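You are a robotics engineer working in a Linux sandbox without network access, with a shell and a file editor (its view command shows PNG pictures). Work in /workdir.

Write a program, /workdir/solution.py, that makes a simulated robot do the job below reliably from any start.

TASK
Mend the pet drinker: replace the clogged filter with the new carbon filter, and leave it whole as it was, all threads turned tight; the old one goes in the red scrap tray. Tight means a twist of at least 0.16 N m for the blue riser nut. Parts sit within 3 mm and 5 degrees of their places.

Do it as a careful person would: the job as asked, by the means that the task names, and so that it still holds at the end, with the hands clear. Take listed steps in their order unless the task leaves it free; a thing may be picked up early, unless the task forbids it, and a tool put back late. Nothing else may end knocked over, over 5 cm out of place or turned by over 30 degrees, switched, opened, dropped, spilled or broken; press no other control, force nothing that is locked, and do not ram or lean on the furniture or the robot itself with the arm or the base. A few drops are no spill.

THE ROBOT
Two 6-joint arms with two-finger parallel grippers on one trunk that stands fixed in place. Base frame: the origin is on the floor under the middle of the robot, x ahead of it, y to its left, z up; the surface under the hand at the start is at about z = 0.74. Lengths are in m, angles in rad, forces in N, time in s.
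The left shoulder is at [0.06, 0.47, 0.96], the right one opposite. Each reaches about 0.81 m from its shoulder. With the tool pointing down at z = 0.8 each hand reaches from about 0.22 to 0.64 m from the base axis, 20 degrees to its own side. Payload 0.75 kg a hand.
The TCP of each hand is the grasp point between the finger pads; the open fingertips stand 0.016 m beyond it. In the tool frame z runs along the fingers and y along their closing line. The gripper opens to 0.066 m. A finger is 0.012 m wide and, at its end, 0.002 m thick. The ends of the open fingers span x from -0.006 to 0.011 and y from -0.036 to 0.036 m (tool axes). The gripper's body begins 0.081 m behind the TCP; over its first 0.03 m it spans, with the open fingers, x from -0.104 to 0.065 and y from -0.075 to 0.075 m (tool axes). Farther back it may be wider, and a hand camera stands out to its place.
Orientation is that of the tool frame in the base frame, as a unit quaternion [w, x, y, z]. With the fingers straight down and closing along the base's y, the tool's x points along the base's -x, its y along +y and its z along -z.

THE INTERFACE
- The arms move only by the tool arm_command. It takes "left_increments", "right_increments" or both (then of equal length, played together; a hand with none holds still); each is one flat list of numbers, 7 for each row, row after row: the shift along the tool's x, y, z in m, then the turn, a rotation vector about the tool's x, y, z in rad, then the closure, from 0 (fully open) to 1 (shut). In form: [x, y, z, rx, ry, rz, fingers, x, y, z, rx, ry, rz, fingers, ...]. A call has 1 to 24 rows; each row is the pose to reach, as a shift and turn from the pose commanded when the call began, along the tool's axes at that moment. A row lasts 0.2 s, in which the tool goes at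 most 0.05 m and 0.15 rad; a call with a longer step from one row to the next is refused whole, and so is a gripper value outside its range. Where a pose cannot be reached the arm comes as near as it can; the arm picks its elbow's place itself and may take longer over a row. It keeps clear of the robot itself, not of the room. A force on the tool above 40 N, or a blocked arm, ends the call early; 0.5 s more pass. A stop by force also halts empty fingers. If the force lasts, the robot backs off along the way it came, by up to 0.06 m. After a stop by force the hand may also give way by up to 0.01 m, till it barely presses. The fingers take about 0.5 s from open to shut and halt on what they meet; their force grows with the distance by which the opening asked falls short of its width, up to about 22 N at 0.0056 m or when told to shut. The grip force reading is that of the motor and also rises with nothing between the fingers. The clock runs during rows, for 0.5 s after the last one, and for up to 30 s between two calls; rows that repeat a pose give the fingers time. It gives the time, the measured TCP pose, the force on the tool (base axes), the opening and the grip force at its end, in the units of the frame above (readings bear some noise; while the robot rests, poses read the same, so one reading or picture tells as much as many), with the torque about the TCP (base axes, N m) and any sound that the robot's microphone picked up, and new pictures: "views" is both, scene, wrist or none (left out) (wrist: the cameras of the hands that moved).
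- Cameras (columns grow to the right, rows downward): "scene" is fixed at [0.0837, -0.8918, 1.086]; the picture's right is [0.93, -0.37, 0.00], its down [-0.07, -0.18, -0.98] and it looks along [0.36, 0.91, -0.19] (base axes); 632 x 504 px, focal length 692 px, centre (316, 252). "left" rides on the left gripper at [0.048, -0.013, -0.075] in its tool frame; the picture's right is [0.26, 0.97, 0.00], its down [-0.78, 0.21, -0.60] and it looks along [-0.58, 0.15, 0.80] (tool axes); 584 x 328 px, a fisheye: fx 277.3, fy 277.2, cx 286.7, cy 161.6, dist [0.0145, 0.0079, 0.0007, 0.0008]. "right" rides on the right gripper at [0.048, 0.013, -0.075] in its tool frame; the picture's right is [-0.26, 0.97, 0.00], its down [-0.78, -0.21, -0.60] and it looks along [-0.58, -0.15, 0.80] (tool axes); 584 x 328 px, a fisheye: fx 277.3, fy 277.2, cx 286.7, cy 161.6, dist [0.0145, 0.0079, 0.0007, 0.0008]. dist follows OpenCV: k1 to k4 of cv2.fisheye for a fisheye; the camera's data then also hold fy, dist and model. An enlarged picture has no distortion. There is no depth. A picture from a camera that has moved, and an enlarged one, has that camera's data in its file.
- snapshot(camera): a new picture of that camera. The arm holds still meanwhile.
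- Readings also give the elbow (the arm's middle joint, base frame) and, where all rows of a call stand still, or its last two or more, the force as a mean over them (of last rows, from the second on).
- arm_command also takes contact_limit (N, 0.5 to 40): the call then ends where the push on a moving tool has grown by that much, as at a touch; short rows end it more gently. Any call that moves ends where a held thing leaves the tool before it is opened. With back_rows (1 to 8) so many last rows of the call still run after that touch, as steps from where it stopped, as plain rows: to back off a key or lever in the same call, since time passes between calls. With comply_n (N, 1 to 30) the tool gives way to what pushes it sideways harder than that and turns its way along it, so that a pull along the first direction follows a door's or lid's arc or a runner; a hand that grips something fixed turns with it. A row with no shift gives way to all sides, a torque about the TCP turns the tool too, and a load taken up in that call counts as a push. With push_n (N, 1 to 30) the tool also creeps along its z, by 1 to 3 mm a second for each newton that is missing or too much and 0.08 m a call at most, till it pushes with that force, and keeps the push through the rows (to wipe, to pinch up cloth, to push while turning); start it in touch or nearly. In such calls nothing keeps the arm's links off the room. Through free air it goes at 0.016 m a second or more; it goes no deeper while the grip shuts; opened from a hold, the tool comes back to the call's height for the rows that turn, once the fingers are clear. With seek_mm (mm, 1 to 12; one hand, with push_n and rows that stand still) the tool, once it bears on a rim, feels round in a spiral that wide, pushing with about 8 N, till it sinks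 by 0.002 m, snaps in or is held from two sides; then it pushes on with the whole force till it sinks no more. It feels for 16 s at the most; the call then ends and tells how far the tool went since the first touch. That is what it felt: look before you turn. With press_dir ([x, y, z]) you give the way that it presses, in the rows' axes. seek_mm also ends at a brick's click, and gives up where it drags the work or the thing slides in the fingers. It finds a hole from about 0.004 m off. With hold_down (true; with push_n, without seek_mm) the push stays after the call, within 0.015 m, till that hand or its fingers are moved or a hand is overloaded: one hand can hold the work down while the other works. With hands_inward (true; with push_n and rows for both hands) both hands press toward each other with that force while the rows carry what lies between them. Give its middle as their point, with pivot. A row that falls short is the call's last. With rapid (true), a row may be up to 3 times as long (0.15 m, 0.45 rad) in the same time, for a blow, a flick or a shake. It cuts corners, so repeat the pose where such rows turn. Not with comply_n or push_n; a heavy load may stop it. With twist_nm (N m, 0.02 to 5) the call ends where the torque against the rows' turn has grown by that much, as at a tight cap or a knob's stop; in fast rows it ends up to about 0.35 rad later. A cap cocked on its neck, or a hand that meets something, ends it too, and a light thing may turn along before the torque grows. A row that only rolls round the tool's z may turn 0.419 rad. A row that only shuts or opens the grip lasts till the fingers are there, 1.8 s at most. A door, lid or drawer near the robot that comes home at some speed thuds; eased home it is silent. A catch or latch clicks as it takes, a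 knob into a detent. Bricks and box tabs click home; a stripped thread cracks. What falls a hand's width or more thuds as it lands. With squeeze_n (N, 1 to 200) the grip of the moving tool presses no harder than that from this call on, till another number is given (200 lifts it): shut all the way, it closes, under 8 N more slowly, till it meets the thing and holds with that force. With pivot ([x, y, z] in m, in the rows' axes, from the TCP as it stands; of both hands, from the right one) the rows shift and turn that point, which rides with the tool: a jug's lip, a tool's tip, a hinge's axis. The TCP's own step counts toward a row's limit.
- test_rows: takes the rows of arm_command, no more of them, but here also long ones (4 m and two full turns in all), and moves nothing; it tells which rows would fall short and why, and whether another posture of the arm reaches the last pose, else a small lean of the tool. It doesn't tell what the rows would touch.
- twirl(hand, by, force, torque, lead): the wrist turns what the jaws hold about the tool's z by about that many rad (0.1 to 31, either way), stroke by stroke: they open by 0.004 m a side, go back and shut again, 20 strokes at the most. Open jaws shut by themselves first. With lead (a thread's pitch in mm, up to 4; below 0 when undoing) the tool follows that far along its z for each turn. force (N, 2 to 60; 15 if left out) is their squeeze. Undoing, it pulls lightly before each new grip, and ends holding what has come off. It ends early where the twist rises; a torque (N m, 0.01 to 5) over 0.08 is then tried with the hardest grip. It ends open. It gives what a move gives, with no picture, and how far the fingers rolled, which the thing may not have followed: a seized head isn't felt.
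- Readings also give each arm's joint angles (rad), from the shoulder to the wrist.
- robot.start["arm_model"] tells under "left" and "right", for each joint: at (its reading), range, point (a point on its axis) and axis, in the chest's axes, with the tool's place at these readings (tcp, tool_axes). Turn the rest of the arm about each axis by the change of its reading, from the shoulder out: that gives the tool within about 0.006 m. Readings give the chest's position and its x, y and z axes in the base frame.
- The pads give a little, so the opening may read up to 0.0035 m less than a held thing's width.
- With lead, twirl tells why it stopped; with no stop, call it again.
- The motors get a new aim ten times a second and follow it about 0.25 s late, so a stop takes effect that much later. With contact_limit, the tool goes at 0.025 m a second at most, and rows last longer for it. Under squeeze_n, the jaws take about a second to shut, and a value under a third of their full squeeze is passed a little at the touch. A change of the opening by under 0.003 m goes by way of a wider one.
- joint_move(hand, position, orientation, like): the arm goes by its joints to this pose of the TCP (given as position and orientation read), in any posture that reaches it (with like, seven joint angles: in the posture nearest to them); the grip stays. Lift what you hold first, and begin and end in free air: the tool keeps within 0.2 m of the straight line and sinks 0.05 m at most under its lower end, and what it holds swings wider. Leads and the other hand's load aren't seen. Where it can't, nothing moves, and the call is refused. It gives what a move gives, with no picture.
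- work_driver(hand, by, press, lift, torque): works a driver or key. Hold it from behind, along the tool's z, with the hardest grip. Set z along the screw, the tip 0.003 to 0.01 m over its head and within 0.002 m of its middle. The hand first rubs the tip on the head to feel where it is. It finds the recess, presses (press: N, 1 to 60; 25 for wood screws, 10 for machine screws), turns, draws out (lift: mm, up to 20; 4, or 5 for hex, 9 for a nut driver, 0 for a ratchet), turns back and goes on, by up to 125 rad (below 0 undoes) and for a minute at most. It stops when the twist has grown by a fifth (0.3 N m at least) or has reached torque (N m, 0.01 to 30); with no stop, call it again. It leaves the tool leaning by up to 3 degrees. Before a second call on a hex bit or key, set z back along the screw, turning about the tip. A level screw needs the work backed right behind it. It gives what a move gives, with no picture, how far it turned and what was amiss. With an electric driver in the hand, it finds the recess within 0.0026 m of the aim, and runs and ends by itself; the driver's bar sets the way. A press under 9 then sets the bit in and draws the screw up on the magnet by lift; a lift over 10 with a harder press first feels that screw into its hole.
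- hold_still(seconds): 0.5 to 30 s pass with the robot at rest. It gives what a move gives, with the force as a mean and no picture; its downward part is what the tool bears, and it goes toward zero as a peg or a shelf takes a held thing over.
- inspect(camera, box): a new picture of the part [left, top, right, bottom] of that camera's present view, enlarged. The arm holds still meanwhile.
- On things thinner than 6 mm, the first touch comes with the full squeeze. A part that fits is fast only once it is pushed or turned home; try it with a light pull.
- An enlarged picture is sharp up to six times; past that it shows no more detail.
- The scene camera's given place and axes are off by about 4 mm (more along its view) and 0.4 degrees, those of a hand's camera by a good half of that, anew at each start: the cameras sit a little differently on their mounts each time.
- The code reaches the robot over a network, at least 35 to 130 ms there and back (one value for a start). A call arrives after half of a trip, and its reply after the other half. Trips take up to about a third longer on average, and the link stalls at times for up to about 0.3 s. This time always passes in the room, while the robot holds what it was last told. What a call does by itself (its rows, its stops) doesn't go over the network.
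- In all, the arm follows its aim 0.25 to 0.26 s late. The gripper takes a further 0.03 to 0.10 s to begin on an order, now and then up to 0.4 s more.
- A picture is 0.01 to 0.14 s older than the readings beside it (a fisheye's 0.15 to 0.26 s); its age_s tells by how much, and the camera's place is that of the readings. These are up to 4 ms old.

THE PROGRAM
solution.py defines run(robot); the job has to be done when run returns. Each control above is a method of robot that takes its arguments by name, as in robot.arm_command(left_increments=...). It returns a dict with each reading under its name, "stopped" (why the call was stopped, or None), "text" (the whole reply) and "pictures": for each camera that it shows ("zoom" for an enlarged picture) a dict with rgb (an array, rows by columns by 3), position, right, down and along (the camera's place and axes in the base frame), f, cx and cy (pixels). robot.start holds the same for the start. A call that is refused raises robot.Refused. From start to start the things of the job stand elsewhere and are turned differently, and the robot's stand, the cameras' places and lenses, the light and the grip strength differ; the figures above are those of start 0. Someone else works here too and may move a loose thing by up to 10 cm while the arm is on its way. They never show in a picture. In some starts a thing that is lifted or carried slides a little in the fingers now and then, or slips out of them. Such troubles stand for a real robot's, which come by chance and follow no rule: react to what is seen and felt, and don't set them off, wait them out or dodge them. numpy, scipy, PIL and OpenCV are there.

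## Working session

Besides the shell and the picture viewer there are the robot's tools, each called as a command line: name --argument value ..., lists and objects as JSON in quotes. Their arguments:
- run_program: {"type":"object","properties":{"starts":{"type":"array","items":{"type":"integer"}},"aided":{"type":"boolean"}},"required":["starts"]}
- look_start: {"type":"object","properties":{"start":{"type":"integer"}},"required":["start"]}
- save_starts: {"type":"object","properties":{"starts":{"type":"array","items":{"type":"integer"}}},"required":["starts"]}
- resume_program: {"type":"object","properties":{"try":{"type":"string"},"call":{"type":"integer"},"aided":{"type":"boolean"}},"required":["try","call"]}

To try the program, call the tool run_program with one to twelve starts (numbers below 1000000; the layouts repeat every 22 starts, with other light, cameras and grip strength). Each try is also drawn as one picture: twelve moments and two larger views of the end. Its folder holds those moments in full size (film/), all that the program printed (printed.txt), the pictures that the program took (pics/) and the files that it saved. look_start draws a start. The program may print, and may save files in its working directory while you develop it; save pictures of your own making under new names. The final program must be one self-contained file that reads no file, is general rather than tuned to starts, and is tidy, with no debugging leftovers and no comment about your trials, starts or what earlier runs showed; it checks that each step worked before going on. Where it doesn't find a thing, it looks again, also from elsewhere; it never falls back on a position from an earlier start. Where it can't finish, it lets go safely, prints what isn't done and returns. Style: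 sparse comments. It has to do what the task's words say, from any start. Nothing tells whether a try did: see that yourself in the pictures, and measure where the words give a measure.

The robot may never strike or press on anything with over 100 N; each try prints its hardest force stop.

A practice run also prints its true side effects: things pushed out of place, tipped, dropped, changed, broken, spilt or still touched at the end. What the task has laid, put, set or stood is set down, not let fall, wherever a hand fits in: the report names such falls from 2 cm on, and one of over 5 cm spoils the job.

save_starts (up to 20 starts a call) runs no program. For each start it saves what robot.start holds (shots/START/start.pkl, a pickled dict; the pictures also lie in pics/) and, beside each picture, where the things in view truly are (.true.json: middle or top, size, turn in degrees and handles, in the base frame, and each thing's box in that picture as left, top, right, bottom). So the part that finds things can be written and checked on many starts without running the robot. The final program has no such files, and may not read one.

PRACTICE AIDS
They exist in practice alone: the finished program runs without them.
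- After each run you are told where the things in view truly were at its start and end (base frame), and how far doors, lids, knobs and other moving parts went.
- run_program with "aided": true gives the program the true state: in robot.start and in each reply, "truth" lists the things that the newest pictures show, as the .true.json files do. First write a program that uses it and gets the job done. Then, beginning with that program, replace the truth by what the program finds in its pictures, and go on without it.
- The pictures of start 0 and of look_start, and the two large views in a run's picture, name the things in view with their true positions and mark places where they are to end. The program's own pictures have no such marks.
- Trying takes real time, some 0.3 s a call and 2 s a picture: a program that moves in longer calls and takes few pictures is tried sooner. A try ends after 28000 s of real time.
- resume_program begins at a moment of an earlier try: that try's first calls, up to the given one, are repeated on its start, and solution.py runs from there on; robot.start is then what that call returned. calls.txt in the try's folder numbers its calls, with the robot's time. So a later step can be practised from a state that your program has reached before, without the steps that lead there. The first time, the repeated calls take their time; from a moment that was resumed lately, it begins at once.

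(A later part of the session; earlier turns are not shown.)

```bash
cd /workdir && cat build.sh && cat src/d_job.py
```

```text
#!/bin/sh
cd /workdir; if [ "$1" = final ]; then cat src/a_geom.py src/b_arm.py src/c_see.py src/d_job.py > solution.py; else cat src/a_geom.py src/b_arm.py src/c_see.py src/d_job.py src/dbg.py $1 > solution.py; fi
python3 -c "import solution"


# The drinker's board, and the places on it that are tried first, from the drinker's axis.
BOARD_SPAN = np.array([(-0.195, -0.4), (0.135, 0.4)])
HANDOVER = (-0.14, -0.08)
PLACES = {CAP: (-0.11, 0.33), LEAF: (-0.04, 0.345), NUT: (0.04, 0.345), DISH: (0.04, 0.21), SIEVE: (-0.128, 0.195)}
LEANS = np.radians([0, 10, 17, 24, 31])
HOVER = RISER_TOP + 0.04
TRAY_FLOOR = BOARD + 4 * MM
DISH_FLOOR = DISH.seat + 3 * MM
LEAD = 2 * MM / (2 * np.pi)
THREAD = 12 * MM
WRIST = 2.85
TIGHT = 0.26


class Job:
    def __init__(self, robot):
        self.robot = robot
        self.left, self.right = Arm(robot, 'left'), Arm(robot, 'right')
        self.stack, self.loose, self.yaws = [OLD, SIEVE, DISH, NUT, LEAF, CAP], {}, {}
        self.tank = self.middle = self.dish_yaw = self.busy = None
        self.tank_turn = 0.0
        self.to_do = [(self.remove, part) for part in self.stack[::-1]] + [(self.scrap, OLD)]
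        self.to_do += [(self.fit, part) for part in (NEW, SIEVE, DISH, NUT, LEAF, CAP)] + [(self.scrap, OLD)]

    # Room to move

    def obstacles(self, but=None):
        """Everything on the board, as upright tubes: middle, inner radius, outer radius and top."""
        places = [(part, place) for part, place in self.loose.items() if part is not but]
        things = []
        if self.tank is not None:
            places += [(part, at(self.tank, part.seat)) for part in self.stack + [TANK]]
            things += [(self.tank, 0, 7 * MM, RISER_TOP)]
        for part, place in places:
            things += [(place, part.hollow, part.radius, place[2] + part.height)]
            if part.hollow:
                things += [(place, 0, part.radius, place[2] + 3 * MM)]
                things += [(place, 0, part.hub / 2, place[2] + part.height * (part.hub > 0))]
        return things

    def lowest(self, points, p, gap, but=None):
        """The least height of the TCP over p at which these points, given from it, touch nothing."""
        z = BOARD - points[:, 2].min()
        for middle, inner, outer, top in self.obstacles(but):
            distance = np.linalg.norm(points[:, :2] + p[:2] - middle[:2], axis=1)
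            over = (distance > inner - gap) & (distance < outer + gap)
            if over.any():
                z = max(z, top - points[over, 2].min())
        return z

    def rest(self, arm):
        side = np.sign(arm.shoulder[1])
        self.travel(arm, np.array([0.42, side * 0.45, 0.97]), posture())

    def travel(self, arm, p, R):
        """Goes to the pose over everything in the way, and no higher than that takes."""
        other, self.busy = self.busy, None
        if other not in (None, arm):
            self.rest(other)
        self.busy = arm
        spin = UP * (yaw_of(R) - arm.yaw)
        tip = rotvec(rot(-spin) @ R @ arm.R.T)
        count = int(max(flat(arm.p, p) / 0.028, np.linalg.norm(spin + tip) / 0.11)) + 2
        poses = [(arm.p + (p - arm.p) * k, rot(spin * k) @ rot(tip * k) @ arm.R) for k in np.linspace(0, 1, count)]
        heights = []
        for p1, R1 in poses:
            points = hand_points(arm.opening if arm.held else FULL_OPENING) @ R1.T
            if arm.held:
                underside = np.concatenate([circle(arm.held.radius * k, 0, 24) for k in (0, 0.3, 0.65, 1)])
                points = np.r_[points, R1 @ arm.foot + underside]
            heights.append(max(self.lowest(points, p1, 0.02, arm.held) + 0.012, BOARD + 0.025 - points[:, 2].min()))
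        heights = maximum_filter1d(heights, 3)
        heights[0], heights[-1] = max(heights[0], arm.p[2]), max(heights[-1], p[2])
        heights = np.minimum(np.maximum.accumulate(heights), np.maximum.accumulate(heights[::-1])[::-1])
        heights = np.maximum(heights, [p1[2] for p1, _ in poses])
        poses = [(at(p1, z), R1) for (p1, R1), z in zip(poses, heights)]
        arm.move(poses[0], *poses, poses[-1], (p, R), step=0.035, closure=None if arm.held else 0)

    def grip_pose(self, part, place, R):
        lean = np.hypot(*R[:2, 2])
        return place + UP * (part.tips + (4 + 4 * lean) * MM) - R @ [8 * MM * lean, 0, TIP - 4 * MM]

    def hold(self, arm, part, place, lean=0.0, slack=0.0):
        """An orientation in which the hand can work on the part at that place, or None."""
        outward = np.arctan2(*(place - arm.shoulder)[1::-1])
        farther = rot(UP * outward)[:, 0] * slack
        for yaw in np.radians([0, 20, -20, 40, -40, 65, -65, 90, -90, 115, -115]) + (outward if lean else 0):
            R = posture(yaw, lean)
            p, points = self.grip_pose(part, place, R), hand_points(part.hub + 0.022) @ R.T
            if (abs(yaw) < 2.2 and self.lowest(points[points[:, 2] > 0], p, 0.008 + slack / 2, part) < p[2] - 0.004
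                    and self.lowest(points, p, 0.001 + slack / 2, part) < p[2] + 0.004
                    and p[0] + points[:, 0].max() + slack < self.middle[0] + BOARD_SPAN[1, 0] + 0.06):
                if np.hypot(*p[:2]) < 0.22 + slack or not all(arm.reaches(p + farther + UP * up, R) for up in (0, 0.05)):
                    return None
                if arm.joints_for(p - farther, R, arm.zero)[4] > 0.2:  # A straight wrist spins about.
                    return R
        return None

    def leans(self, arm, part, *places, slack=0.005):
        """The leans with which the hand can work at all these places, least first."""
        return (lean for lean in LEANS if all(self.hold(arm, part, place, lean, slack) is not None for place in places))

    def serves(self, arm, part, place, slack=0.005):
        """The lean with which that hand can take the part from there to where it belongs, or None."""
        if arm is self.left:
            return None if self.hold(arm, part, place, 0, slack) is None else 0.0
        tray = self.loose.pop(TRAY)
        lean = next(self.leans(arm, part, place, at(tray, TRAY_FLOOR), slack=slack), None)
        self.loose[TRAY] = tray
        return lean

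    def free_spot(self, part, arm, lean=0.0, taker=None):
        """A place where this hand can put the part down and from which the taker can carry on."""
        low, high = self.middle + BOARD_SPAN + np.array([[1], [-1]]) * (0.35 * part.radius + 0.01)
        grid = np.mgrid[low[0]:high[0]:0.005, low[1]:high[1]:0.005].reshape(2, -1).T
        for hand in arm, taker or arm:
            grid = grid[np.linalg.norm(grid - hand.shoulder[:2], axis=1) < (0.575 if hand is self.left else 0.635)]
        wish = self.middle + (PLACES.get(part, HANDOVER) if taker is not self.right else HANDOVER)
        grid = grid[np.argsort(np.linalg.norm(grid - wish, axis=1))]
        gaps = np.min([np.linalg.norm(grid - middle[:2], axis=1) - radius for middle, _, radius, _ in self.obstacles(part)], axis=0)
        for gap in 0.014, 0.008:
            spots = grid[gaps > part.radius + gap]
            while len(spots):
                spot = at(spots[0], BOARD)
                if (self.hold(arm, part, spot, lean, 0.01) is not None
                        and (not taker or self.serves(taker, part, spot, 0.012) is not None)):
                    return spot
                spots = spots[np.linalg.norm(spots - spots[0], axis=1) > 0.012]
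        return None

    # Looking

    def sight(self, view, part, near, spread=0.015, rise=0.012):
        if part in self.stack and part is not CAP:
            view.hide(at(self.tank, 0) + np.r_[circle(7 * MM, part.seat + part.height), circle(7 * MM, RISER_TOP)])
        found = see(view, part, near, spread, rise)
        return found if found and found.p[0] < self.middle[0] + BOARD_SPAN[1, 0] + 0.03 else None

    def search(self, part, hint, levels=(BOARD,)):
        """Looks over the board from place to place, beginning at the hint."""
        places = self.middle + np.array([(x, y) for x in (-0.15, -0.02, 0.1) for y in np.arange(-0.36, 0.4, 0.18)])
        order = np.linalg.norm(places - hint[:2], axis=1) + (places[:, 1] * hint[1] < 0)
        for place in [hint[:2], *places[np.argsort(order)]]:
            arm = min(self.left, self.right, key=lambda a: flat(place, a.shoulder))
            out = place - [0.04, 0] - arm.shoulder[:2]
            p = arm.shoulder[:2] + out * min(1, 0.52 / np.linalg.norm(out))
            self.travel(arm, at(p * max(1, 0.25 / np.linalg.norm(p)), 0.95), posture())
            view = arm.look(toward=at(place, BOARD))
            for z in levels:
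                near, spread = (place, 0.2) if z == BOARD else (self.tank, TANK.radius)
                found = self.sight(view, part, at(near, z), spread, 0.03)
                if found:
                    return at(found.p, z)
        raise Trouble(f'the {part.name} is nowhere to be seen')

    def see_tank(self, view, spread=0.015):
        """Measures where the drinker stands, by its dish if that is on. Tells whether it was seen."""
        dish = DISH not in self.loose and self.sight(view, DISH, at(self.tank, DISH.seat), spread, 0.015)
        found = dish or DISH not in self.stack and self.sight(view, TANK, at(self.tank, BOARD), spread, 0.015)
        if dish and self.dish_yaw is not None:
            self.tank_turn += wrap(dish.yaw - self.dish_yaw, 2 * np.pi / DISH.fold)
        if found:
            self.tank, self.dish_yaw = found.p[:2], dish.yaw if dish else None
        return bool(found)

    def over_tank(self):
        """Takes the empty left hand over the riser and measures its place from there."""
        arm = self.left
        for _ in range(5):
            if flat(arm.p, self.tank) > 4 * MM or abs(arm.p[2] - HOVER) > 0.008 or abs(arm.yaw) > 0.1 or arm.closure:
                self.travel(arm, at(self.tank, HOVER), posture())
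            view = arm.look()
            if not self.see_tank(view, 0.12):
                self.tank = self.search(TANK, self.tank)[:2]
            elif flat(arm.p, self.tank) < 6 * MM:
                return view
        raise Trouble('the drinker cannot be made out')

    def over(self, arm, part, lean=0.0):
        """Takes the empty hand over a loose part and measures its place from there."""
        for _ in range(6):
            place = self.loose[part]
            R = self.hold(arm, part, place, lean)
            if R is None:
                raise Setback(f'the {part.name} has to be reached in another way')
            self.travel(arm, self.grip_pose(part, place, R) + UP * 0.04, R)
            arm.find_mount()
            view = arm.look()
            found = self.sight(view, part, place, 0.04, 0.02) or self.sight(view, part, place, 0.12, 0.02)
            if not found:
                arm.move((arm.p + UP * 0.05, R))
                found = self.sight(arm.look(), part, place, 0.14, 0.02)
                if found:
                    self.loose[part] = at(found.p, place[2])
                else:
                    self.locate(part)
                if part in self.stack:
                    raise Setback(f'the {part.name} is on the riser')
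                continue
            if arm is self.right and part.edge is whiteness and place[2] == BOARD and found.tilt < 9:
                self.loose[part] = arm.level(found, BOARD)
                if found.tilt < 1.5 and flat(found.p, place) < 0.012:
                    return self.loose[part], R
                continue
            self.loose[part] = at(found.p, place[2])
            if flat(found.p, place) < 0.012:
                height = np.clip(found.p[2], place[2] - 0.012, place[2] + (0.02 if part.fold else 1.5 * MM))
                return at(found.p, height), rot(np.cross(UP, found.axis) * (part.fold > 0 and found.tilt > 3)) @ R
        raise Setback(f'the {part.name} does not keep its place')

    def over_tray(self, R, height):
        """Takes the right hand over the tray and measures its place from there."""
        arm = self.right
        for _ in range(3):
            tray = self.loose[TRAY]
            self.travel(arm, self.grip_pose(OLD, at(tray, TRAY_FLOOR), R) + UP * height, R)
            view = arm.look()
            found = self.sight(view, TRAY, tray, 0.04, 0.025)
            self.loose[TRAY] = at(found.p, BOARD) if found else self.search(TRAY, tray)
            if found and flat(found.p, tray) < 0.015:
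                return view
        raise Setback('the tray does not keep its place')

    def locate(self, part):
        """Finds a part that is not where it was thought to be."""
        hint = self.loose.pop(part, self.tank)
        self.stack = [other for other in self.stack if other is not part]
        if flat(hint, self.tank) < 0.2:
            self.travel(self.left, at(self.tank, HOVER), posture())
            view = self.left.look()
            self.see_tank(view, 0.04)
            if self.sight(view, part, at(self.tank, part.seat + 0.005), 0.006, 0.013):
                return self.stack.append(part)
        self.loose[part] = self.search(part, hint, [BOARD, DISH_FLOOR if DISH in self.stack else part.seat + 0.02])

    def in_hand(self, arm, view=None):
        """Measures how the held part sits in the fingers."""
        found = see(view or arm.look(), arm.held, arm.load, 0.01, 0.012)
        if found:
            arm.foot = arm.R.T @ (found.p - arm.p)
        return found

    def survey(self):
        arm = self.left
        found = see(arm.view_of(self.robot.start['pictures']['left']), DISH, at(arm.p, DISH.seat), 0.45, 0.035)
        self.rest(self.right)
        for y in (0.1, 0.25, 0.0, 0.4):
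            if not found:
                self.travel(arm, np.array([0.3, y, 1.03]), posture())
                found = see(arm.look(), DISH, at(arm.p, DISH.seat), 0.45, 0.035)
        if not found:
            raise Trouble('the drinker is nowhere to be seen')
        self.tank = self.middle = arm.level(found, DISH.seat)[:2]
        for _ in range(5):
            self.travel(arm, at(self.tank, HOVER), posture())
            arm.find_mount()
            view = arm.look()
            sightings = (self.sight(view, DISH, at(self.tank, DISH.seat + z), 0.12, 0.03) for z in (0, 0.012, -0.012))
            found = next(filter(None, sightings), None)
            if found:
                self.tank = self.middle = arm.level(found, DISH.seat)[:2]
                if arm.mounted and found.tilt < 0.7 and abs(found.p[2] - DISH.seat) < 2 * MM and flat(arm.p, self.tank) < 0.01:
                    break
        for part, side in (NEW, (-0.1, -0.18)), (TRAY, (0.0, -0.3)):
            self.loose[part] = self.search(part, self.middle + side)
        for lean in islice(self.leans(self.right, NEW, self.loose[NEW], slack=0.02), 1):
            with suppress(Setback):
                self.over(self.right, NEW, lean)

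    # Handling

    def grip(self, arm, part, place, R):
        p = self.grip_pose(part, place, R)
        arm.move((at(p, arm.p[2]), R), (p + UP * 0.008, R), closure=1 - (part.hub + 0.02) / FULL_OPENING, step=0.015)
< truncated lines 281-310 >
...not where it was put')
        self.loose[part] = at(found.p, spot[2])

    def park(self, arm, lean=0.0, spot=None):
        """Puts the held part down on a free place of the board."""
        part = arm.held
        for taker in self.right if part is OLD else self.left, arm if arm is self.left else None, None:
            spot = self.free_spot(part, arm, lean, taker) if spot is None else spot
        R = None if spot is None else self.hold(arm, part, spot, lean)
        if R is None:
            raise Trouble(f'there is no room for the {part.name}')
        self.set_down(arm, spot, R)

    def pass_on(self, part, taker):
        """Moves a part to where the taker can use it."""
        for arm in sorted((self.left, self.right), key=lambda a: a is not self.left):
            for lean in self.leans(arm, part, self.loose[part], slack=0.003):
                spot = self.free_spot(part, arm, lean, taker)
                if spot is not None:
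                    self.take(arm, part, lean)
                    return self.park(arm, lean, spot)
        raise Trouble(f'the {part.name} cannot be reached or passed on')

    # The nut

    def regrip_nut(self, wrist, z):
        """Rolls the open hand to that wrist angle and grips the nut about its axis. Returns the nut's height."""
        arm = self.left
        arm.set_jaws(0.052)
        arm.roll(wrist - arm.q[5])
        view = arm.look()
        if not self.see_tank(view):
            raise Setback('the drinker is not where it was')
        nut = self.sight(view, NUT, at(self.tank, z), 0.006)
        if nut and abs(nut.p[2] - z) > 2.5 * MM:
            z = float(np.clip(nut.p[2], NUT.seat, NUT.seat + THREAD))
        arm.settle(self.grip_pose(NUT, at(self.tank, z), DOWN), posture(arm.yaw), across=1.2 * MM, height=2.5 * MM)
        arm.grasp(NUT)
        arm.held = None
        return z

    def unscrew(self, z):
        arm = self.left
        arm.held, straight = None, arm.q[5]
        if z > NUT.seat:  # A nut that has fallen on its thread binds unless it is first turned in a little.
            arm.roll(-0.8, step=0.2, twist_nm=0.15)
        arm.roll(straight + 0.6 - arm.q[5], step=0.08)
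        z += 0.6 * LEAD
        for _ in range(12):
            last = z + (straight + WRIST) * LEAD > NUT.seat + THREAD + 0.5 * MM and arm.q[5] < straight
            turn = (straight if last else WRIST) - arm.q[5]
            arm.roll(turn, rise=0.8 * turn * LEAD, twist_nm=0.25)
            if arm.stopped:
                raise Setback('the nut does not turn')
            z += turn * LEAD
            if last:
                low = arm.p[2]
                arm.move((arm.p + UP * 0.006, arm.R), step=0.002, touching=True)
                if arm.push > -7 and arm.p[2] > low + 2 * MM:
                    arm.held = NUT
                    return
                arm.move((at(arm.p, low), arm.R), step=0.003, touching=True)
                z -= 2 * MM
            z += self.regrip_nut(-WRIST, min(z, NUT.seat + THREAD)) - min(z, NUT.seat + THREAD)
        raise Setback('the nut does not come off')

    def tighten(self):
        arm = self.left
        nut = self.sight(self.over_tank(), NUT, at(self.tank, NUT.seat + THREAD / 2), 0.006)
        if not nut:
            self.locate(NUT)
            raise Setback('the nut is not on the riser')
        z = float(np.clip(nut.p[2] + MM, NUT.seat, NUT.seat + THREAD))
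        arm.move((self.grip_pose(NUT, at(self.tank, z), DOWN) + UP * 2 * MM, DOWN), closure=0.2, step=0.012)
        free = [0.08]
        for _ in range(12):
            z = self.regrip_nut(WRIST, z)
            arm.move((arm.p - UP * 2 * MM, arm.R), touching=True)
            while arm.q[5] > 0.1 - WRIST:
                slow = z < NUT.seat + 4 * MM
                before, turn = arm.q[5], max(-WRIST - arm.q[5], -1.45 if slow else -6)
                arm.roll(turn, rise=turn * LEAD, step=0.066 if slow else 0.3, twist_nm=0.11)
                z = max(z + (arm.q[5] - before) * LEAD, NUT.seat)
                if not arm.stopped and arm.twist < np.median(free) + 0.08:
                    free.append(arm.twist)
                elif self.cinch(np.median(free) + TIGHT, z):
                    self.let_go(arm, HOVER)
                    return arm.roll(-arm.yaw)
        raise Setback('the nut does not go tight')

    def cinch(self, twist, z):
        """Turns on in small steps until the wrist reads that twist. Tells whether it did."""
        arm = self.left
        if arm.q[5] < 0.9 - WRIST:
            self.regrip_nut(0, z)
        arm.move((arm.p - UP * 2 * MM, arm.R), touching=True)
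        turn, readings = self.tank_turn, []
        for step in range(14):
            arm.roll(-0.055)
            readings.append(arm.twist)
            if arm.twist > twist + 0.03 or (step and min(readings[-2:]) > twist - 0.02):
                arm.roll(-0.18, step=0.045)  # The reading is rough, so this leaves a margin.
                return True
            if step >= 4 and max(readings) < twist - TIGHT + 0.07:
                return False
            if step % 3 == 2:
                self.see_tank(arm.look())
                if abs(self.tank_turn - turn) > 0.2:
                    break
        return np.median(readings[-3:]) > twist - 0.07

    # The steps of the job

    def remove(self, part):
        arm = self.left
        if part not in self.stack:
            if flat(self.loose[part], self.tank) < TANK.radius + part.radius:
                self.pass_on(part, self.left)
            return
        found = self.sight(self.over_tank(), part, at(self.tank, part.seat + 0.005), 0.006, 0.013)
        if not found:
            self.locate(part)
            raise Setback(f'the {part.name} is not seen on the riser')
        self.yaws.setdefault(NEW if part is OLD else part, found.yaw - self.tank_turn)
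        z = part.seat if part is CAP or found.p[2] < part.seat + 4.5 * MM else found.p[2]
        self.grip(arm, part, at(self.tank, z), DOWN)
        if part is NUT:
            self.unscrew(z)
        self.stack.remove(part)
        self.dish_yaw = self.dish_yaw if DISH in self.stack else None
        arm.move((arm.p + UP * 0.008, arm.R), step=0.003)
        self.draw_off()
        self.park(arm)

    def draw_off(self):
        """Lifts the held part clear of the riser."""
        arm = self.left
        for _ in range(4):
            if arm.load[2] > RISER_TOP + 0.007:
                return
            arm.move((at(self.tank, RISER_TOP + 0.013) - arm.R @ arm.foot, arm.R), step=0.005, touching=True, contact_limit=9)
        raise Setback(f'the {arm.held.name} does not come off the riser')

    def scrap(self, part):
        arm = self.right
        for _ in range(3):
            tray = self.loose.pop(TRAY)
            lean = next(self.leans(arm, part, at(tray, TRAY_FLOOR)), None)
            R = self.hold(arm, part, at(tray, TRAY_FLOOR), lean or 0)
            self.loose[TRAY] = tray
            if R is None:
                raise Trouble('the tray is out of reach')
            if flat(self.loose[part], tray) < 0.03:
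                found = self.sight(self.over_tray(R, 0.07), part, at(self.loose[TRAY], TRAY_FLOOR), 0.02, 0.02)
                if found and found.tilt < 6 and found.p[2] < TRAY_FLOOR + 0.012:
                    return
            if self.serves(arm, part, self.loose[part]) is None:
                if NEW not in self.stack:  # There is more room once the new filter is in.
                    return self.to_do.insert(2, self.to_do[0])
                self.pass_on(part, arm)
            self.over(arm, part, self.serves(arm, part, self.loose[part], 0) or 0)
            self.over_tray(R, 0.07)
            lean = self.serves(arm, part, self.loose[part])
            if lean is not None:
                self.take(arm, part, lean)
                self.lay_in_tray(lean)
        raise Setback('the clogged filter does not lie flat in the tray')

    def lay_in_tray(self, lean):
        arm, tray = self.right, self.loose.pop(TRAY)
        R = self.hold(arm, OLD, at(tray, TRAY_FLOOR), lean)
        self.loose[TRAY] = tray
        if R is None:
            raise Setback('the tray has to be reached in another way')
        self.travel(arm, at(tray, TRAY_FLOOR + 0.045) - R @ arm.foot, R)
        view = arm.hide_load(arm.look())
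        found = self.sight(view, TRAY, tray, 0.04, 0.025) or self.sight(view, TRAY, tray, 0.12, 0.025)
        if found and flat(found.p, tray) > 0.012:
            self.loose[TRAY] = at(found.p, BOARD)
            raise Setback('the tray is not where it was')
        self.set_down(arm, at(tray, TRAY_FLOOR), R)

    def work_in(self, top, shift):
        """Feels the held part's bore onto the riser, whose tip it meets at that height. Tells whether it went on."""
        arm, z = self.left, top - 2 * MM
        for radius in np.array([1.5, 2, 2.5, 3, 3.5]) * MM:
            arm.circle_down(at(self.tank + shift, z), radius)
            if arm.load[2] < top - 4.5 * MM or arm.push > 7:
                break
            z = min(z, arm.load[2]) - 3 * MM if arm.push < 3 else arm.load[2] - 2 * MM
        return arm.load[2] < top - 4.5 * MM

    def slip_on(self, part, found):
        """Puts the held part over the riser and lowers it to its seat."""
        arm = self.left
        yaw = wrap(self.yaws[part] + self.tank_turn - found.yaw + arm.yaw, 2 * np.pi / part.fold) if found and part.fold else 0
        R, top = posture(yaw), RISER_TOP - part.mouth
        self.travel(arm, at(self.tank, top + 0.012) - R @ arm.foot, R)
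        for shift in np.array([(0, 0), (0, 0), (-2.5, 0), (2.5, 0), (0, 2.5), (0, -2.5)]) * MM:
            view = arm.look()
            found = self.in_hand(arm, view)
            if found and part.fold and found.tilt > 2.5:
                if found.tilt > 12:
                    raise Setback(f'the {part.name} sits askew in the fingers')
                R = rot(np.cross(found.axis, UP)) @ arm.R
            if DISH in self.stack and not self.see_tank(arm.hide_load(view)):
                raise Setback('the drinker is not where it was')
            arm.settle(at(self.tank + shift, top + 0.006) - R @ arm.foot, R, across=1.8 * MM, height=3 * MM)
            if self.work_in(top, shift):
                break
            arm.move((at(arm.p, arm.p[2] + top + 0.01 - arm.load[2]), R), step=0.005)
        else:
            raise Setback(f'the {part.name} does not go on the riser')
        seat = part.seat + (THREAD if part is NUT else 0)
        for _ in range(3):
            if arm.load[2] > seat + 0.012:
                arm.move((at(self.tank, seat + 0.005) - arm.R @ arm.foot, arm.R), step=0.008, touching=True, contact_limit=12)
        if part is CAP:
            self.press_cap()
        elif arm.load[2] < seat + 0.012:
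            arm.lower(at(arm.load, seat - 0.003), firm=5, beyond=0)
        if arm.load[2] > seat + 0.005:
            raise Setback(f'the {part.name} sticks on the riser')
        self.loose.pop(part, None)
        self.stack.append(part)
        self.let_go(arm, HOVER)

    def press_cap(self):
        """Presses harder and harder, until the cap has snapped on or has left the riser."""
        arm = self.left
        for _ in range(14):
            astray = np.linalg.norm(arm.load - at(self.tank, CAP.seat)) > 5.5 * MM
            if astray or arm.push > (10 if 'snap' in arm.told else 24):
                break
            arm.roll(0, rise=-3 * MM)
        arm.send([(arm.aim + arm.q) / 2, arm.q])
        if 'snap' not in arm.told:
            raise Setback('the cap does not snap on')

    def seated(self, part):
        found = self.sight(self.over_tank(), part, at(self.tank, part.seat + 0.003), 0.006, 0.015)
        if part is CAP:
            return found and 'snap' in self.left.told
        return found and found.tilt < 4 and found.p[2] < part.seat + (4.5 if part is NUT else 3) * MM

    def fit(self, part):
        arm = self.left
        arm.told = ''
        if part not in self.stack:
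            if self.serves(arm, part, self.loose[part]) is None:
                self.pass_on(part, arm)
            if self.busy is not arm or flat(arm.p, self.tank) > 0.01:
                self.over_tank()
            self.slip_on(part, self.take(arm, part))
        if part is NUT:
            self.tighten()
        if not self.seated(part):
            self.remove(part)
            raise Setback(f'the {part.name} was not seated')

    def free_hand(self):
        """Puts down or lets go of what the working hand holds, and lifts it clear."""
        arm = self.busy
        if arm.held:
            on_riser = flat(arm.p, self.tank) < 0.02
            if on_riser:
                self.draw_off()
            else:
                arm.move((arm.p + UP * 0.02, arm.R), step=0.01)
            self.park(arm, LEANS[np.argmin(np.abs(LEANS - np.arccos(-arm.R[2, 2])))] * (not on_riser))
        else:
            arm.set_jaws(min(FULL_OPENING, max(arm.opening + 0.014, 0.03)))
            arm.move((at(arm.p, max(arm.p[2], min(arm.p[2] + 0.06, HOVER))), arm.R), step=0.015)
            if abs(arm.q[5]) > 2:
                arm.roll(-arm.q[5])

    def persist(self, step, part):
        failed, lost = False, None
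        for _ in range(8):
            try:
                if failed:
                    self.free_hand()
                if lost is not None:
                    self.loose[part] = lost
                    self.locate(part)
                    lost = None
                return step(part)
            except Setback as setback:
                failed = True
                lost = self.busy.load if isinstance(setback, Slip) else lost
                print(f'{setback}: trying again')
        raise Trouble(f'the {part.name} gave trouble too often')

    def run(self):
        self.survey()
        while self.to_do:
            self.persist(*self.to_do[0])
            self.to_do.pop(0)
        self.rest(self.busy)

    def put_back(self):
        if self.left.held and flat(self.left.p, self.tank) < 0.02:
            self.slip_on(self.left.held, None)

    def leave_load(self):
        """Lowers what could not be put away until it bears on something, and lets go."""
        arm = self.busy
        if arm.held:
            arm.lower(at(arm.load, BOARD), contact_limit=15)
            self.let_go(arm, arm.p[2] + 0.05)

    def give_up(self, reason):
        for action in (self.free_hand, self.put_back, self.leave_load, lambda: self.rest(self.busy)) if self.busy else ():
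            with suppress(Trouble, self.robot.Refused):
                action()
        steps = dict.fromkeys(f'{step.__name__} the {part.name}' for step, part in self.to_do)
        print(f'Not finished, as {reason}. Not done: {", ".join(steps) or "moving the hands clear"}.')


def run(robot):
    job = Job(robot)
    try:
        job.run()
        print('The drinker is mended.')
    except (Trouble, robot.Refused) as reason:
        job.give_up(reason)
```

```bash
cd /workdir && cat src/b_arm.py && cat src/a_geom.py
```

```text
JOINTS = [0, 1, 3, 4, 5, 6]
PLAY = np.array([4, 10.5, 7, 1.2, 2.3, 4.5]) * 1e-3
ELBOW_STEP = 0.05  # An elbow that bends faster lets the hand dip.
# Outline of the fingertips in the left hand's camera, from each finger's inner face, in mm.
FINGER_EDGES = {
    -1: [((10.25, -7.3, 3.6), (10.25, -3.3, 7.3)), ((7.0, 0, 16), (-0.2, 0, 16)), ((-1.9, 0, 14), (-3.45, 0, -3))],
    1: [((10.25, 2.6, 7.6), (10.25, 7.3, 4.15)), ((-0.2, 0, 16), (7.0, 0, 16)), ((-5.15, 0, -1.5), (-2.05, 0, 14))],
}
FINGER_HULL = np.array([(9, 0, 16), (-2, 0, 16), (10.5, 0, 10), (10.5, 36, -23), (-7, 0, -40), (-7, 30, -50)]) * MM


def hand_points(opening):
    """Points on the underside of the hand, in the tool frame."""
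    body = [(x, y, -81) for x in np.linspace(-104, 65, 9) for y in np.linspace(-75, 75, 8)]
    camera = [(x, y, -68) for x in (40, 65) for y in (-25, 0, 25)]
    fingers = [(x, side * (opening / MM / 2 + 3 + min(42, 0.68 * up)), 16 - up)
               for x in (-6, 11) for side in (-1, 1) for up in range(0, 90, 10)]
    return np.array(body + camera + fingers + [(0, 0, 16)]) * MM


def yaw_of(R):
    return float(np.arctan2(-R[0, 1], R[1, 1]))


def posture(yaw=0.0, lean=0.0):
    """The tool pointing down, turned by yaw, with its fingers leaning forward."""
    return rot([0, 0, yaw]) @ rot([0, -lean, 0]) @ DOWN


class Arm:
    """One arm, moved in corrected coordinates and with the joints' friction allowed for."""

    def __init__(self, robot, side):
        self.robot, self.side = robot, side
        start = robot.start
        model = start['arm_model'][side]
        chest = np.array(start['chest position'])
        self.zero = np.array(model['at'])[JOINTS]
        self.limits = np.array(model['range'])[JOINTS]
        self.points = np.array(model['point'])[JOINTS] + chest
        self.axes = np.array(model['axis'])[JOINTS]
        self.axes /= np.linalg.norm(self.axes, axis=1, keepdims=True)
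        self.home = np.array(model['tcp']) + chest, orthonormal(np.array(model['tool_axes']).T)
        self.shoulder = self.points[1]
        self.turn_error, self.shift_error = np.eye(3), np.zeros(3)
        self.closure, self.held, self.foot, self.mounted, self.told = 0.0, None, None, False, ''
        self.read(start)
        self.aim = self.q.copy()
        picture = start['pictures'][side]
        self.camera_R = self.read_R.T @ camera_axes(picture)
        self.camera_t = self.read_R.T @ (picture['position'] - self.read_p)
        self.lens = View(picture, self.camera_R, self.camera_t)

    def read(self, reply):
        self.stopped = reply['stopped']
        self.told += reply['text']
        self.q = np.array(reply[self.side + '_joint angles'])[JOINTS]
        self.read_p = np.array(reply[self.side + '_position'])
        self.read_R = Rotation.from_quat(np.roll(reply[self.side + '_orientation'], -1)).as_matrix()
        self.opening = reply[self.side + '_opening']
        self.push, self.twist = reply[self.side + '_ft_force'][2], reply[self.side + '_ft_torque'][2]

    @property
    def p(self):
        return self.read_p + self.shift_error

    @property
    def R(self):
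        return self.turn_error @ self.read_R

    @property
    def yaw(self):
        return yaw_of(self.R)

    @property
    def load(self):
        """Where the foot of the held part is."""
        return self.p + self.R @ self.foot

    def forward(self, q):
        R, t, axes, points = np.eye(3), np.zeros(3), [], []
        for axis, point, turn in zip(self.axes, self.points, rot(self.axes * (q - self.zero)[:, None])):
            axes.append(R @ axis)
            points.append(R @ point + t)
            t, R = t + R @ (point - turn @ point), R @ turn
        p = R @ self.home[0] + t
        return p, R @ self.home[1], np.r_[np.cross(axes, p - np.array(points)).T, np.array(axes).T]

    def joints_for(self, p, R, q):
        p, R = p - self.shift_error, self.turn_error.T @ R
        low, high = self.limits[:, 0] + 0.03, self.limits[:, 1] - 0.03
        low[2] = 0.25
        weight = np.array([1, 1, 1, 0.1, 0.1, 0.1])
        for _ in range(25):
            p1, R1, J = self.forward(q)
            error, J = np.r_[p - p1, rotvec(R @ R1.T)] * weight, J * weight[:, None]
            if np.abs(error).max() < 2e-5:
                break
            damped = J.T @ J + 2e-5 * np.eye(6)
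            step = np.linalg.solve(damped, J.T @ error)
            stuck = ((q <= low) & (step < 0)) | ((q >= high) & (step > 0))
            step = np.linalg.solve(damped + np.diag(1e3 * stuck), J.T @ error)
            q = np.clip(q + step * min(1, 0.3 / np.abs(step).max()), low, high)
        return q

    def reaches(self, p, R):
        q = self.joints_for(p, R, self.zero)
        p1, R1, _ = self.forward(q)
        short, askew = np.linalg.norm([p1 + self.shift_error - p, rotvec(self.turn_error @ R1 @ R.T)], axis=1)
        return q[2] > 0.5 and short < MM and askew < 0.01

    def command(self, rows, **options):
        self.read(self.robot.arm_command(**{self.side + '_increments': [float(x) for x in np.ravel(rows)]}, **options))
        if self.stopped:
            self.aim = self.q.copy()
        if self.held and (self.opening < self.held.hub - 6 * MM or 'left the tool' in (self.stopped or '')):
            part, self.held = self.held, None
            raise Slip(f'the {part.name} slipped out of the fingers')

    def send(self, aims, closure=None, **options):
        """Plays joint aims as rows of arm_command."""
        self.closure = self.closure if closure is None else closure
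        for first in range(0, len(aims), 24):
            p0, R0, _ = self.forward(self.aim)
            poses = [self.forward(q) for q in aims[first:first + 24]]
            self.aim = aims[first:first + 24][-1].copy()
            self.command([[*(R0.T @ (p - p0)), *rotvec(R0.T @ R), self.closure] for p, R, _ in poses], **options)
            if self.stopped:
                return

    def follow(self, path, closure=None, touching=False, **options):
        """Runs along joint positions; each joint's aim leads it by its friction."""
        before, last, aim = self.q.copy(), self.q, self.aim.copy()
        way, aims = np.zeros(6), []
        for q in path:
            going = np.abs(q - last) > 7e-4
            way = np.where(going, np.sign(q - last), way)
            last = np.where(going, q, last)
            goal = np.where(way == 0, aim, last + way * PLAY)
            (p0, R0, _), (p1, R1, _) = self.forward(aim), self.forward(goal)
            count = int(max(np.linalg.norm(p1 - p0) / 0.045, np.linalg.norm(rotvec(R1 @ R0.T)) / 0.14)) + 1
            aims += [aim + (goal - aim) * (k + 1) / count for k in range(count)]
            aim = goal
        self.send(aims + [aim], closure, **options)
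        if touching:
            return
        if self.stopped:
            raise Setback(f'the {self.side} hand met something')
        moved = (self.q - before) * way > 2.5e-3
        likely = np.where(moved, self.q + way * PLAY, np.clip(self.aim, self.q - PLAY, self.q + PLAY))
        self.aim += (likely - self.aim) * (0.9 if np.abs(last - before).max() > 0.1 else 0.6)

    def move(self, *poses, step=0.03, **options):
        """Goes along straight lines through the poses."""
        q, path = self.q, []
        p0, R0, _ = self.forward(q)
        offset = p0 - self.read_p
        p0, R0 = self.p, self.turn_error @ R0
        for p1, R1 in poses:
            turn = rotvec(R1 @ R0.T)
            count = int(max(np.linalg.norm(p1 - p0) / step, np.linalg.norm(turn) / 0.12)) + 1
            for k in np.arange(1, count + 1) / count:
                before, q = q, self.joints_for(p0 + (p1 - p0) * k + offset, rot(turn * k) @ R0, q)
                path += list(np.linspace(before, q, int(abs(q[2] - before[2]) / ELBOW_STEP) + 2)[1:])
            p0, R0 = p1, R1
        self.follow(path, **options)

    def settle(self, p, R, across=MM, height=1.5 * MM):
        """Small corrections, for which the hand may lean a little."""
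        weight = 1 / np.array([0.3 * MM, 0.3 * MM, 0.5 * height, 0.015, 0.015, 0.01])
        firmness = np.diag(1 / np.array([3e-3, 3e-3, 3e-3, 0.01, 0.015, 0.05]) ** 2)
        for _ in range(4):
            error = np.r_[p - self.p, rotvec(R @ self.R.T)]
            if np.hypot(*error[:2]) < across and abs(error[2]) < height and np.abs(error[3:]).max() < 0.025:
                return
            error[2] *= abs(error[2]) > height
            if np.linalg.norm(error[:3]) > 4 * MM or np.abs(error[3:]).max() > 0.04:
                self.move((self.p + error[:3], R))
                continue
            J = self.forward(self.q)[2] * weight[:, None]
            self.follow([self.q + 0.8 * np.linalg.solve(J.T @ J + firmness, J.T @ (error * weight))])

    def lower(self, place, firm=4.0, beyond=2 * MM, **options):
        """Lowers the held part's foot to the place, or until it bears on something. Tells whether it bears."""
        R, z = self.R, place[2]
        for _ in range(4):
            self.move((at(place, z - beyond) - R @ self.foot, R), step=0.003 + (self.load[2] - z) / 12, touching=True, **options)
            if self.push > firm or self.stopped:
                return True
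            if self.load[2] < place[2]:
                break
            z -= max(self.load[2] - place[2], 1.5 * MM)
        return False

    def circle_down(self, place, radius):
        """Lowers the held part's foot to the place while the wrist moves it round in small circles."""
        q, foot = self.q, self.R @ self.foot
        p, R, J = self.forward(q)
        wrist = (J[:3] + np.cross(J[3:].T, foot).T)[:2, 3:5]
        path = []
        for k, z in enumerate(np.linspace(self.load[2], place[2], 24)[1:], 1):
            q = self.joints_for(at(place, z) - foot + p - self.read_p, self.turn_error @ R, q)
            sway = np.linalg.solve(wrist, radius * np.array([np.cos(0.9 * k), np.sin(0.9 * k)]))
            path.append(q + np.r_[0, 0, 0, sway, 0] * (k < 23))
        self.follow(path, touching=True)

    def roll(self, angle, rise=0.0, step=0.3, **options):
        """Turns the wrist alone, anticlockwise as seen from above."""
        count = int(abs(angle) / step) + 1
        p, R, _ = self.forward(self.aim)
        self.aim = self.joints_for(p + self.shift_error - R[:, 2] * rise, self.turn_error @ R, self.aim)
        self.aim[5] += angle
        shares = np.r_[np.arange(1, count + 1) / count, 1]
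        self.command([[0, 0, -rise * k, 0, 0, -angle * k, self.closure] for k in shares], **options)

    def set_jaws(self, opening):
        self.held = None
        self.send([self.aim], float(np.clip(1 - opening / FULL_OPENING, 0, 1)))

    def grasp(self, part):
        self.set_jaws(0)
        if abs(self.opening - part.hub) > 3 * MM:
            raise Setback(f'the fingers did not close on the {part.name}')
        self.held = part

    def view_of(self, picture):
        view = View(picture, self.R @ self.camera_R, self.p + self.R @ self.camera_t)
        for sign in (-1, 1):
            view.hide(self.p + (FINGER_HULL + [0, self.opening / 2, 0]) * [1, sign, 1] @ self.R.T)
        return view

    def picture(self, box):
        if self.q[2] < 0.55:  # A nearly straight arm takes a moment to come to rest.
            self.read(self.robot.hold_still(seconds=1.2))
        reply = self.robot.inspect(camera=self.side, box=[int(x) for x in box])
        self.told += reply['text']
        return reply['pictures']['zoom']

    def look(self, toward=None):
        box = np.array(WIDE)
        if toward is not None:
            column = self.lens.project(self.R.T @ (toward - self.p))[0]
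            box[[0, 2]] += int(np.clip(column - box[[0, 2]].mean(), -box[0], self.lens.grey.shape[1] - box[2]))
        return self.view_of(self.picture(box))

    def hide_load(self, view):
        view.hide(self.load + np.r_[circle(self.held.radius, 0), circle(self.held.radius, 0.7 * self.held.height)])
        return view

    def level(self, found, z):
        """Corrects the readings by a part that is known to lie level at the height z."""
        fix = rot(np.cross(found.axis, UP))
        p = self.p + fix @ (found.p - self.p)
        self.turn_error = fix @ self.turn_error
        self.shift_error[2] += z - p[2]
        return at(p, z)

    def find_mount(self):
        """Finds the camera's place on the hand from the open fingertips in its picture."""
        if self.mounted:
            return
        mirror = np.array([1, 1 if self.side == 'left' else -1, 1])
        view = View(self.picture(CLOSE_UP), self.camera_R, self.camera_t)
        points, ahead = [], []
        for sign, edges in FINGER_EDGES.items():
            for a, b in np.array(edges) * MM + [0, sign * self.opening / 2, 0]:
                points += [(a + (b - a) * k) * mirror for k in np.linspace(0, 1, 10)]
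                ahead += [(b - a) * mirror * 0.01] * 10
        points = np.array(points)
        normals = unit_normals(view.project(points + ahead) - view.project(points)) * mirror[1]
        dark = -np.log(cv2.GaussianBlur(view.grey, (0, 0), 0.8) + 60)
        shifts = np.mgrid[-11:11.1:0.7, -9:9.1:0.7, -14:14.1:1.4].reshape(3, -1).T * MM
        uv = view.project(points - shifts[:, None])
        shift = shifts[np.argmax((sample(dark, uv - 3 * normals) - sample(dark, uv + 3 * normals)).sum(1))]
        for reach in (5, 3):
            uv = view.project(points - shift)
            offsets, strength = find_edges(-view.grey, uv, normals, reach)
            good = strength > 12
            if good.mean() < 0.7:
                return
            found = uv + offsets[:, None] * normals
            fit = least_squares(lambda s: ((view.project(points - s * MM) - found) * normals).sum(1)[good],
                                shift / MM, loss='soft_l1', f_scale=0.5)
            shift = fit.x * MM
        if np.median(np.abs(fit.fun)) < 1.2:
            self.camera_t, self.mounted = self.camera_t + shift, True
"""Mends the pet drinker: takes it apart, swaps the filter and puts it together again."""
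from contextlib import suppress
from itertools import chain, islice

import cv2
import numpy as np
from scipy.ndimage import map_coordinates, maximum_filter1d
from scipy.optimize import least_squares
from scipy.spatial.transform import Rotation

MM = 1e-3
UP = np.array([0.0, 0.0, 1.0])
DOWN = np.diag([-1.0, 1.0, -1.0])
TIP = 16 * MM
FULL_OPENING = 66 * MM
CLOSE_UP, WIDE = [150, 0, 430, 240], [110, 0, 470, 230]


class Trouble(Exception):
    """The job cannot go on."""


class Setback(Trouble):
    """A step went wrong and may be tried again."""


class Slip(Setback):
    """The held part has left the fingers."""


def rot(vector):
    return Rotation.from_rotvec(vector).as_matrix()


def rotvec(matrix):
    return Rotation.from_matrix(matrix).as_rotvec()


def orthonormal(matrix):
    u, _, v = np.linalg.svd(matrix)
    return u @ v


def wrap(angle, period=2 * np.pi):
    return (angle + period / 2) % period - period / 2


def flat(a, b):
    return float(np.hypot(a[0] - b[0], a[1] - b[1]))


def at(place, z):
    return np.array([place[0], place[1], z])


def circle(radius, z, count=48, phase=0.0):
    a = phase + np.arange(count) * 2 * np.pi / count
    return np.c_[radius * np.cos(a), radius * np.sin(a), np.full(count, z)]


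def camera_axes(picture):
    return orthonormal(np.array([picture['right'], picture['down'], picture['along']]).T)


class View:
    """A picture together with the pose of its camera."""

    def __init__(self, picture, R=None, t=None):
        self.rgb = np.asarray(picture['rgb'])
        self.R = camera_axes(picture) if R is None else R
        self.t = np.array(picture['position']) if t is None else t
        self.f = np.array([picture['f'], picture.get('fy', picture['f'])])
        self.c = np.array([picture['cx'], picture['cy']])
        self.dist = picture.get('dist')
        self.smooth = cv2.GaussianBlur(self.rgb.astype(np.float32), (0, 0), 0.7)
        self.grey = cv2.cvtColor(self.rgb, cv2.COLOR_RGB2GRAY).astype(np.float32)
        self.clear = np.pad(np.ones(np.array(self.grey.shape) - 8, np.uint8), 4)

    def _stretch(self, theta):
        return 1 + sum(k * theta ** (2 * i + 2) for i, k in enumerate(self.dist))

    def project(self, points):
        X = (np.asarray(points) - self.t) @ self.R
        if self.dist is None:
            return X[..., :2] / np.maximum(X[..., 2:], 1e-4) * self.f + self.c
        r = np.linalg.norm(X[..., :2], axis=-1, keepdims=True) + 1e-12
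        theta = np.arctan2(r, X[..., 2:])
        return X[..., :2] / r * theta * self._stretch(theta) * self.f + self.c

    def on_level(self, uv, z):
        xy = (np.asarray(uv, float) - self.c) / self.f
        if self.dist is not None:
            d = theta = np.linalg.norm(xy, axis=-1, keepdims=True) + 1e-12
            for _ in range(8):
                theta = d / self._stretch(theta)
            xy = xy / d * np.tan(np.minimum(theta, 1.5))
        ray = np.concatenate([xy, np.ones_like(xy[..., :1])], -1) @ self.R.T
        return self.t + ray * (z - self.t[2]) / np.minimum(ray[..., 2:], -1e-3)

    def hide(self, corners):
        hull = cv2.convexHull(np.clip(self.project(corners), -9000, 9000).astype(np.int32))
        cv2.fillConvexPoly(self.clear, hull, 0)
        cv2.polylines(self.clear, [hull], True, 0, 13)

    def shows(self, uv):
        return sample(self.clear, uv) > 0

    def scale(self, point):
        """Pixels to the metre at that point."""
        return self.f[0] / np.linalg.norm(point - self.t)


def sample(image, uv):
    return map_coordinates(image, [uv[..., 1], uv[..., 0]], order=1, mode='nearest')


def find_edges(image, uv, normals, reach):
    """The offset and the strength of the steepest fall (in colour: change) of the image along each normal."""
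    steps = np.arange(-reach - 1.5, reach + 1.51, 0.5)
    lines = uv[:, None] + steps[None, :, None] * normals[:, None]
    profile = np.array([sample(channel, lines) for channel in cv2.split(image)])
    fall = profile[..., :-4] - profile[..., 4:]
    fall = fall[0] if len(fall) == 1 else np.linalg.norm(fall, axis=0)
    steps = steps[2:-2]
    k = np.argmax((fall * (1 - 0.4 * (steps / reach) ** 2))[:, 1:-1], axis=1) + 1
    a, b, c = (fall[np.arange(len(k)), k + i] for i in (-1, 0, 1))
    return steps[k] + 0.5 * np.clip(0.5 * (c - a) / np.maximum(2 * b - a - c, 1e-6), -1, 1), b


def unit_normals(tangents):
    n = np.c_[tangents[:, 1], -tangents[:, 0]]
    return n / (np.linalg.norm(n, axis=1, keepdims=True) + 1e-9)
```

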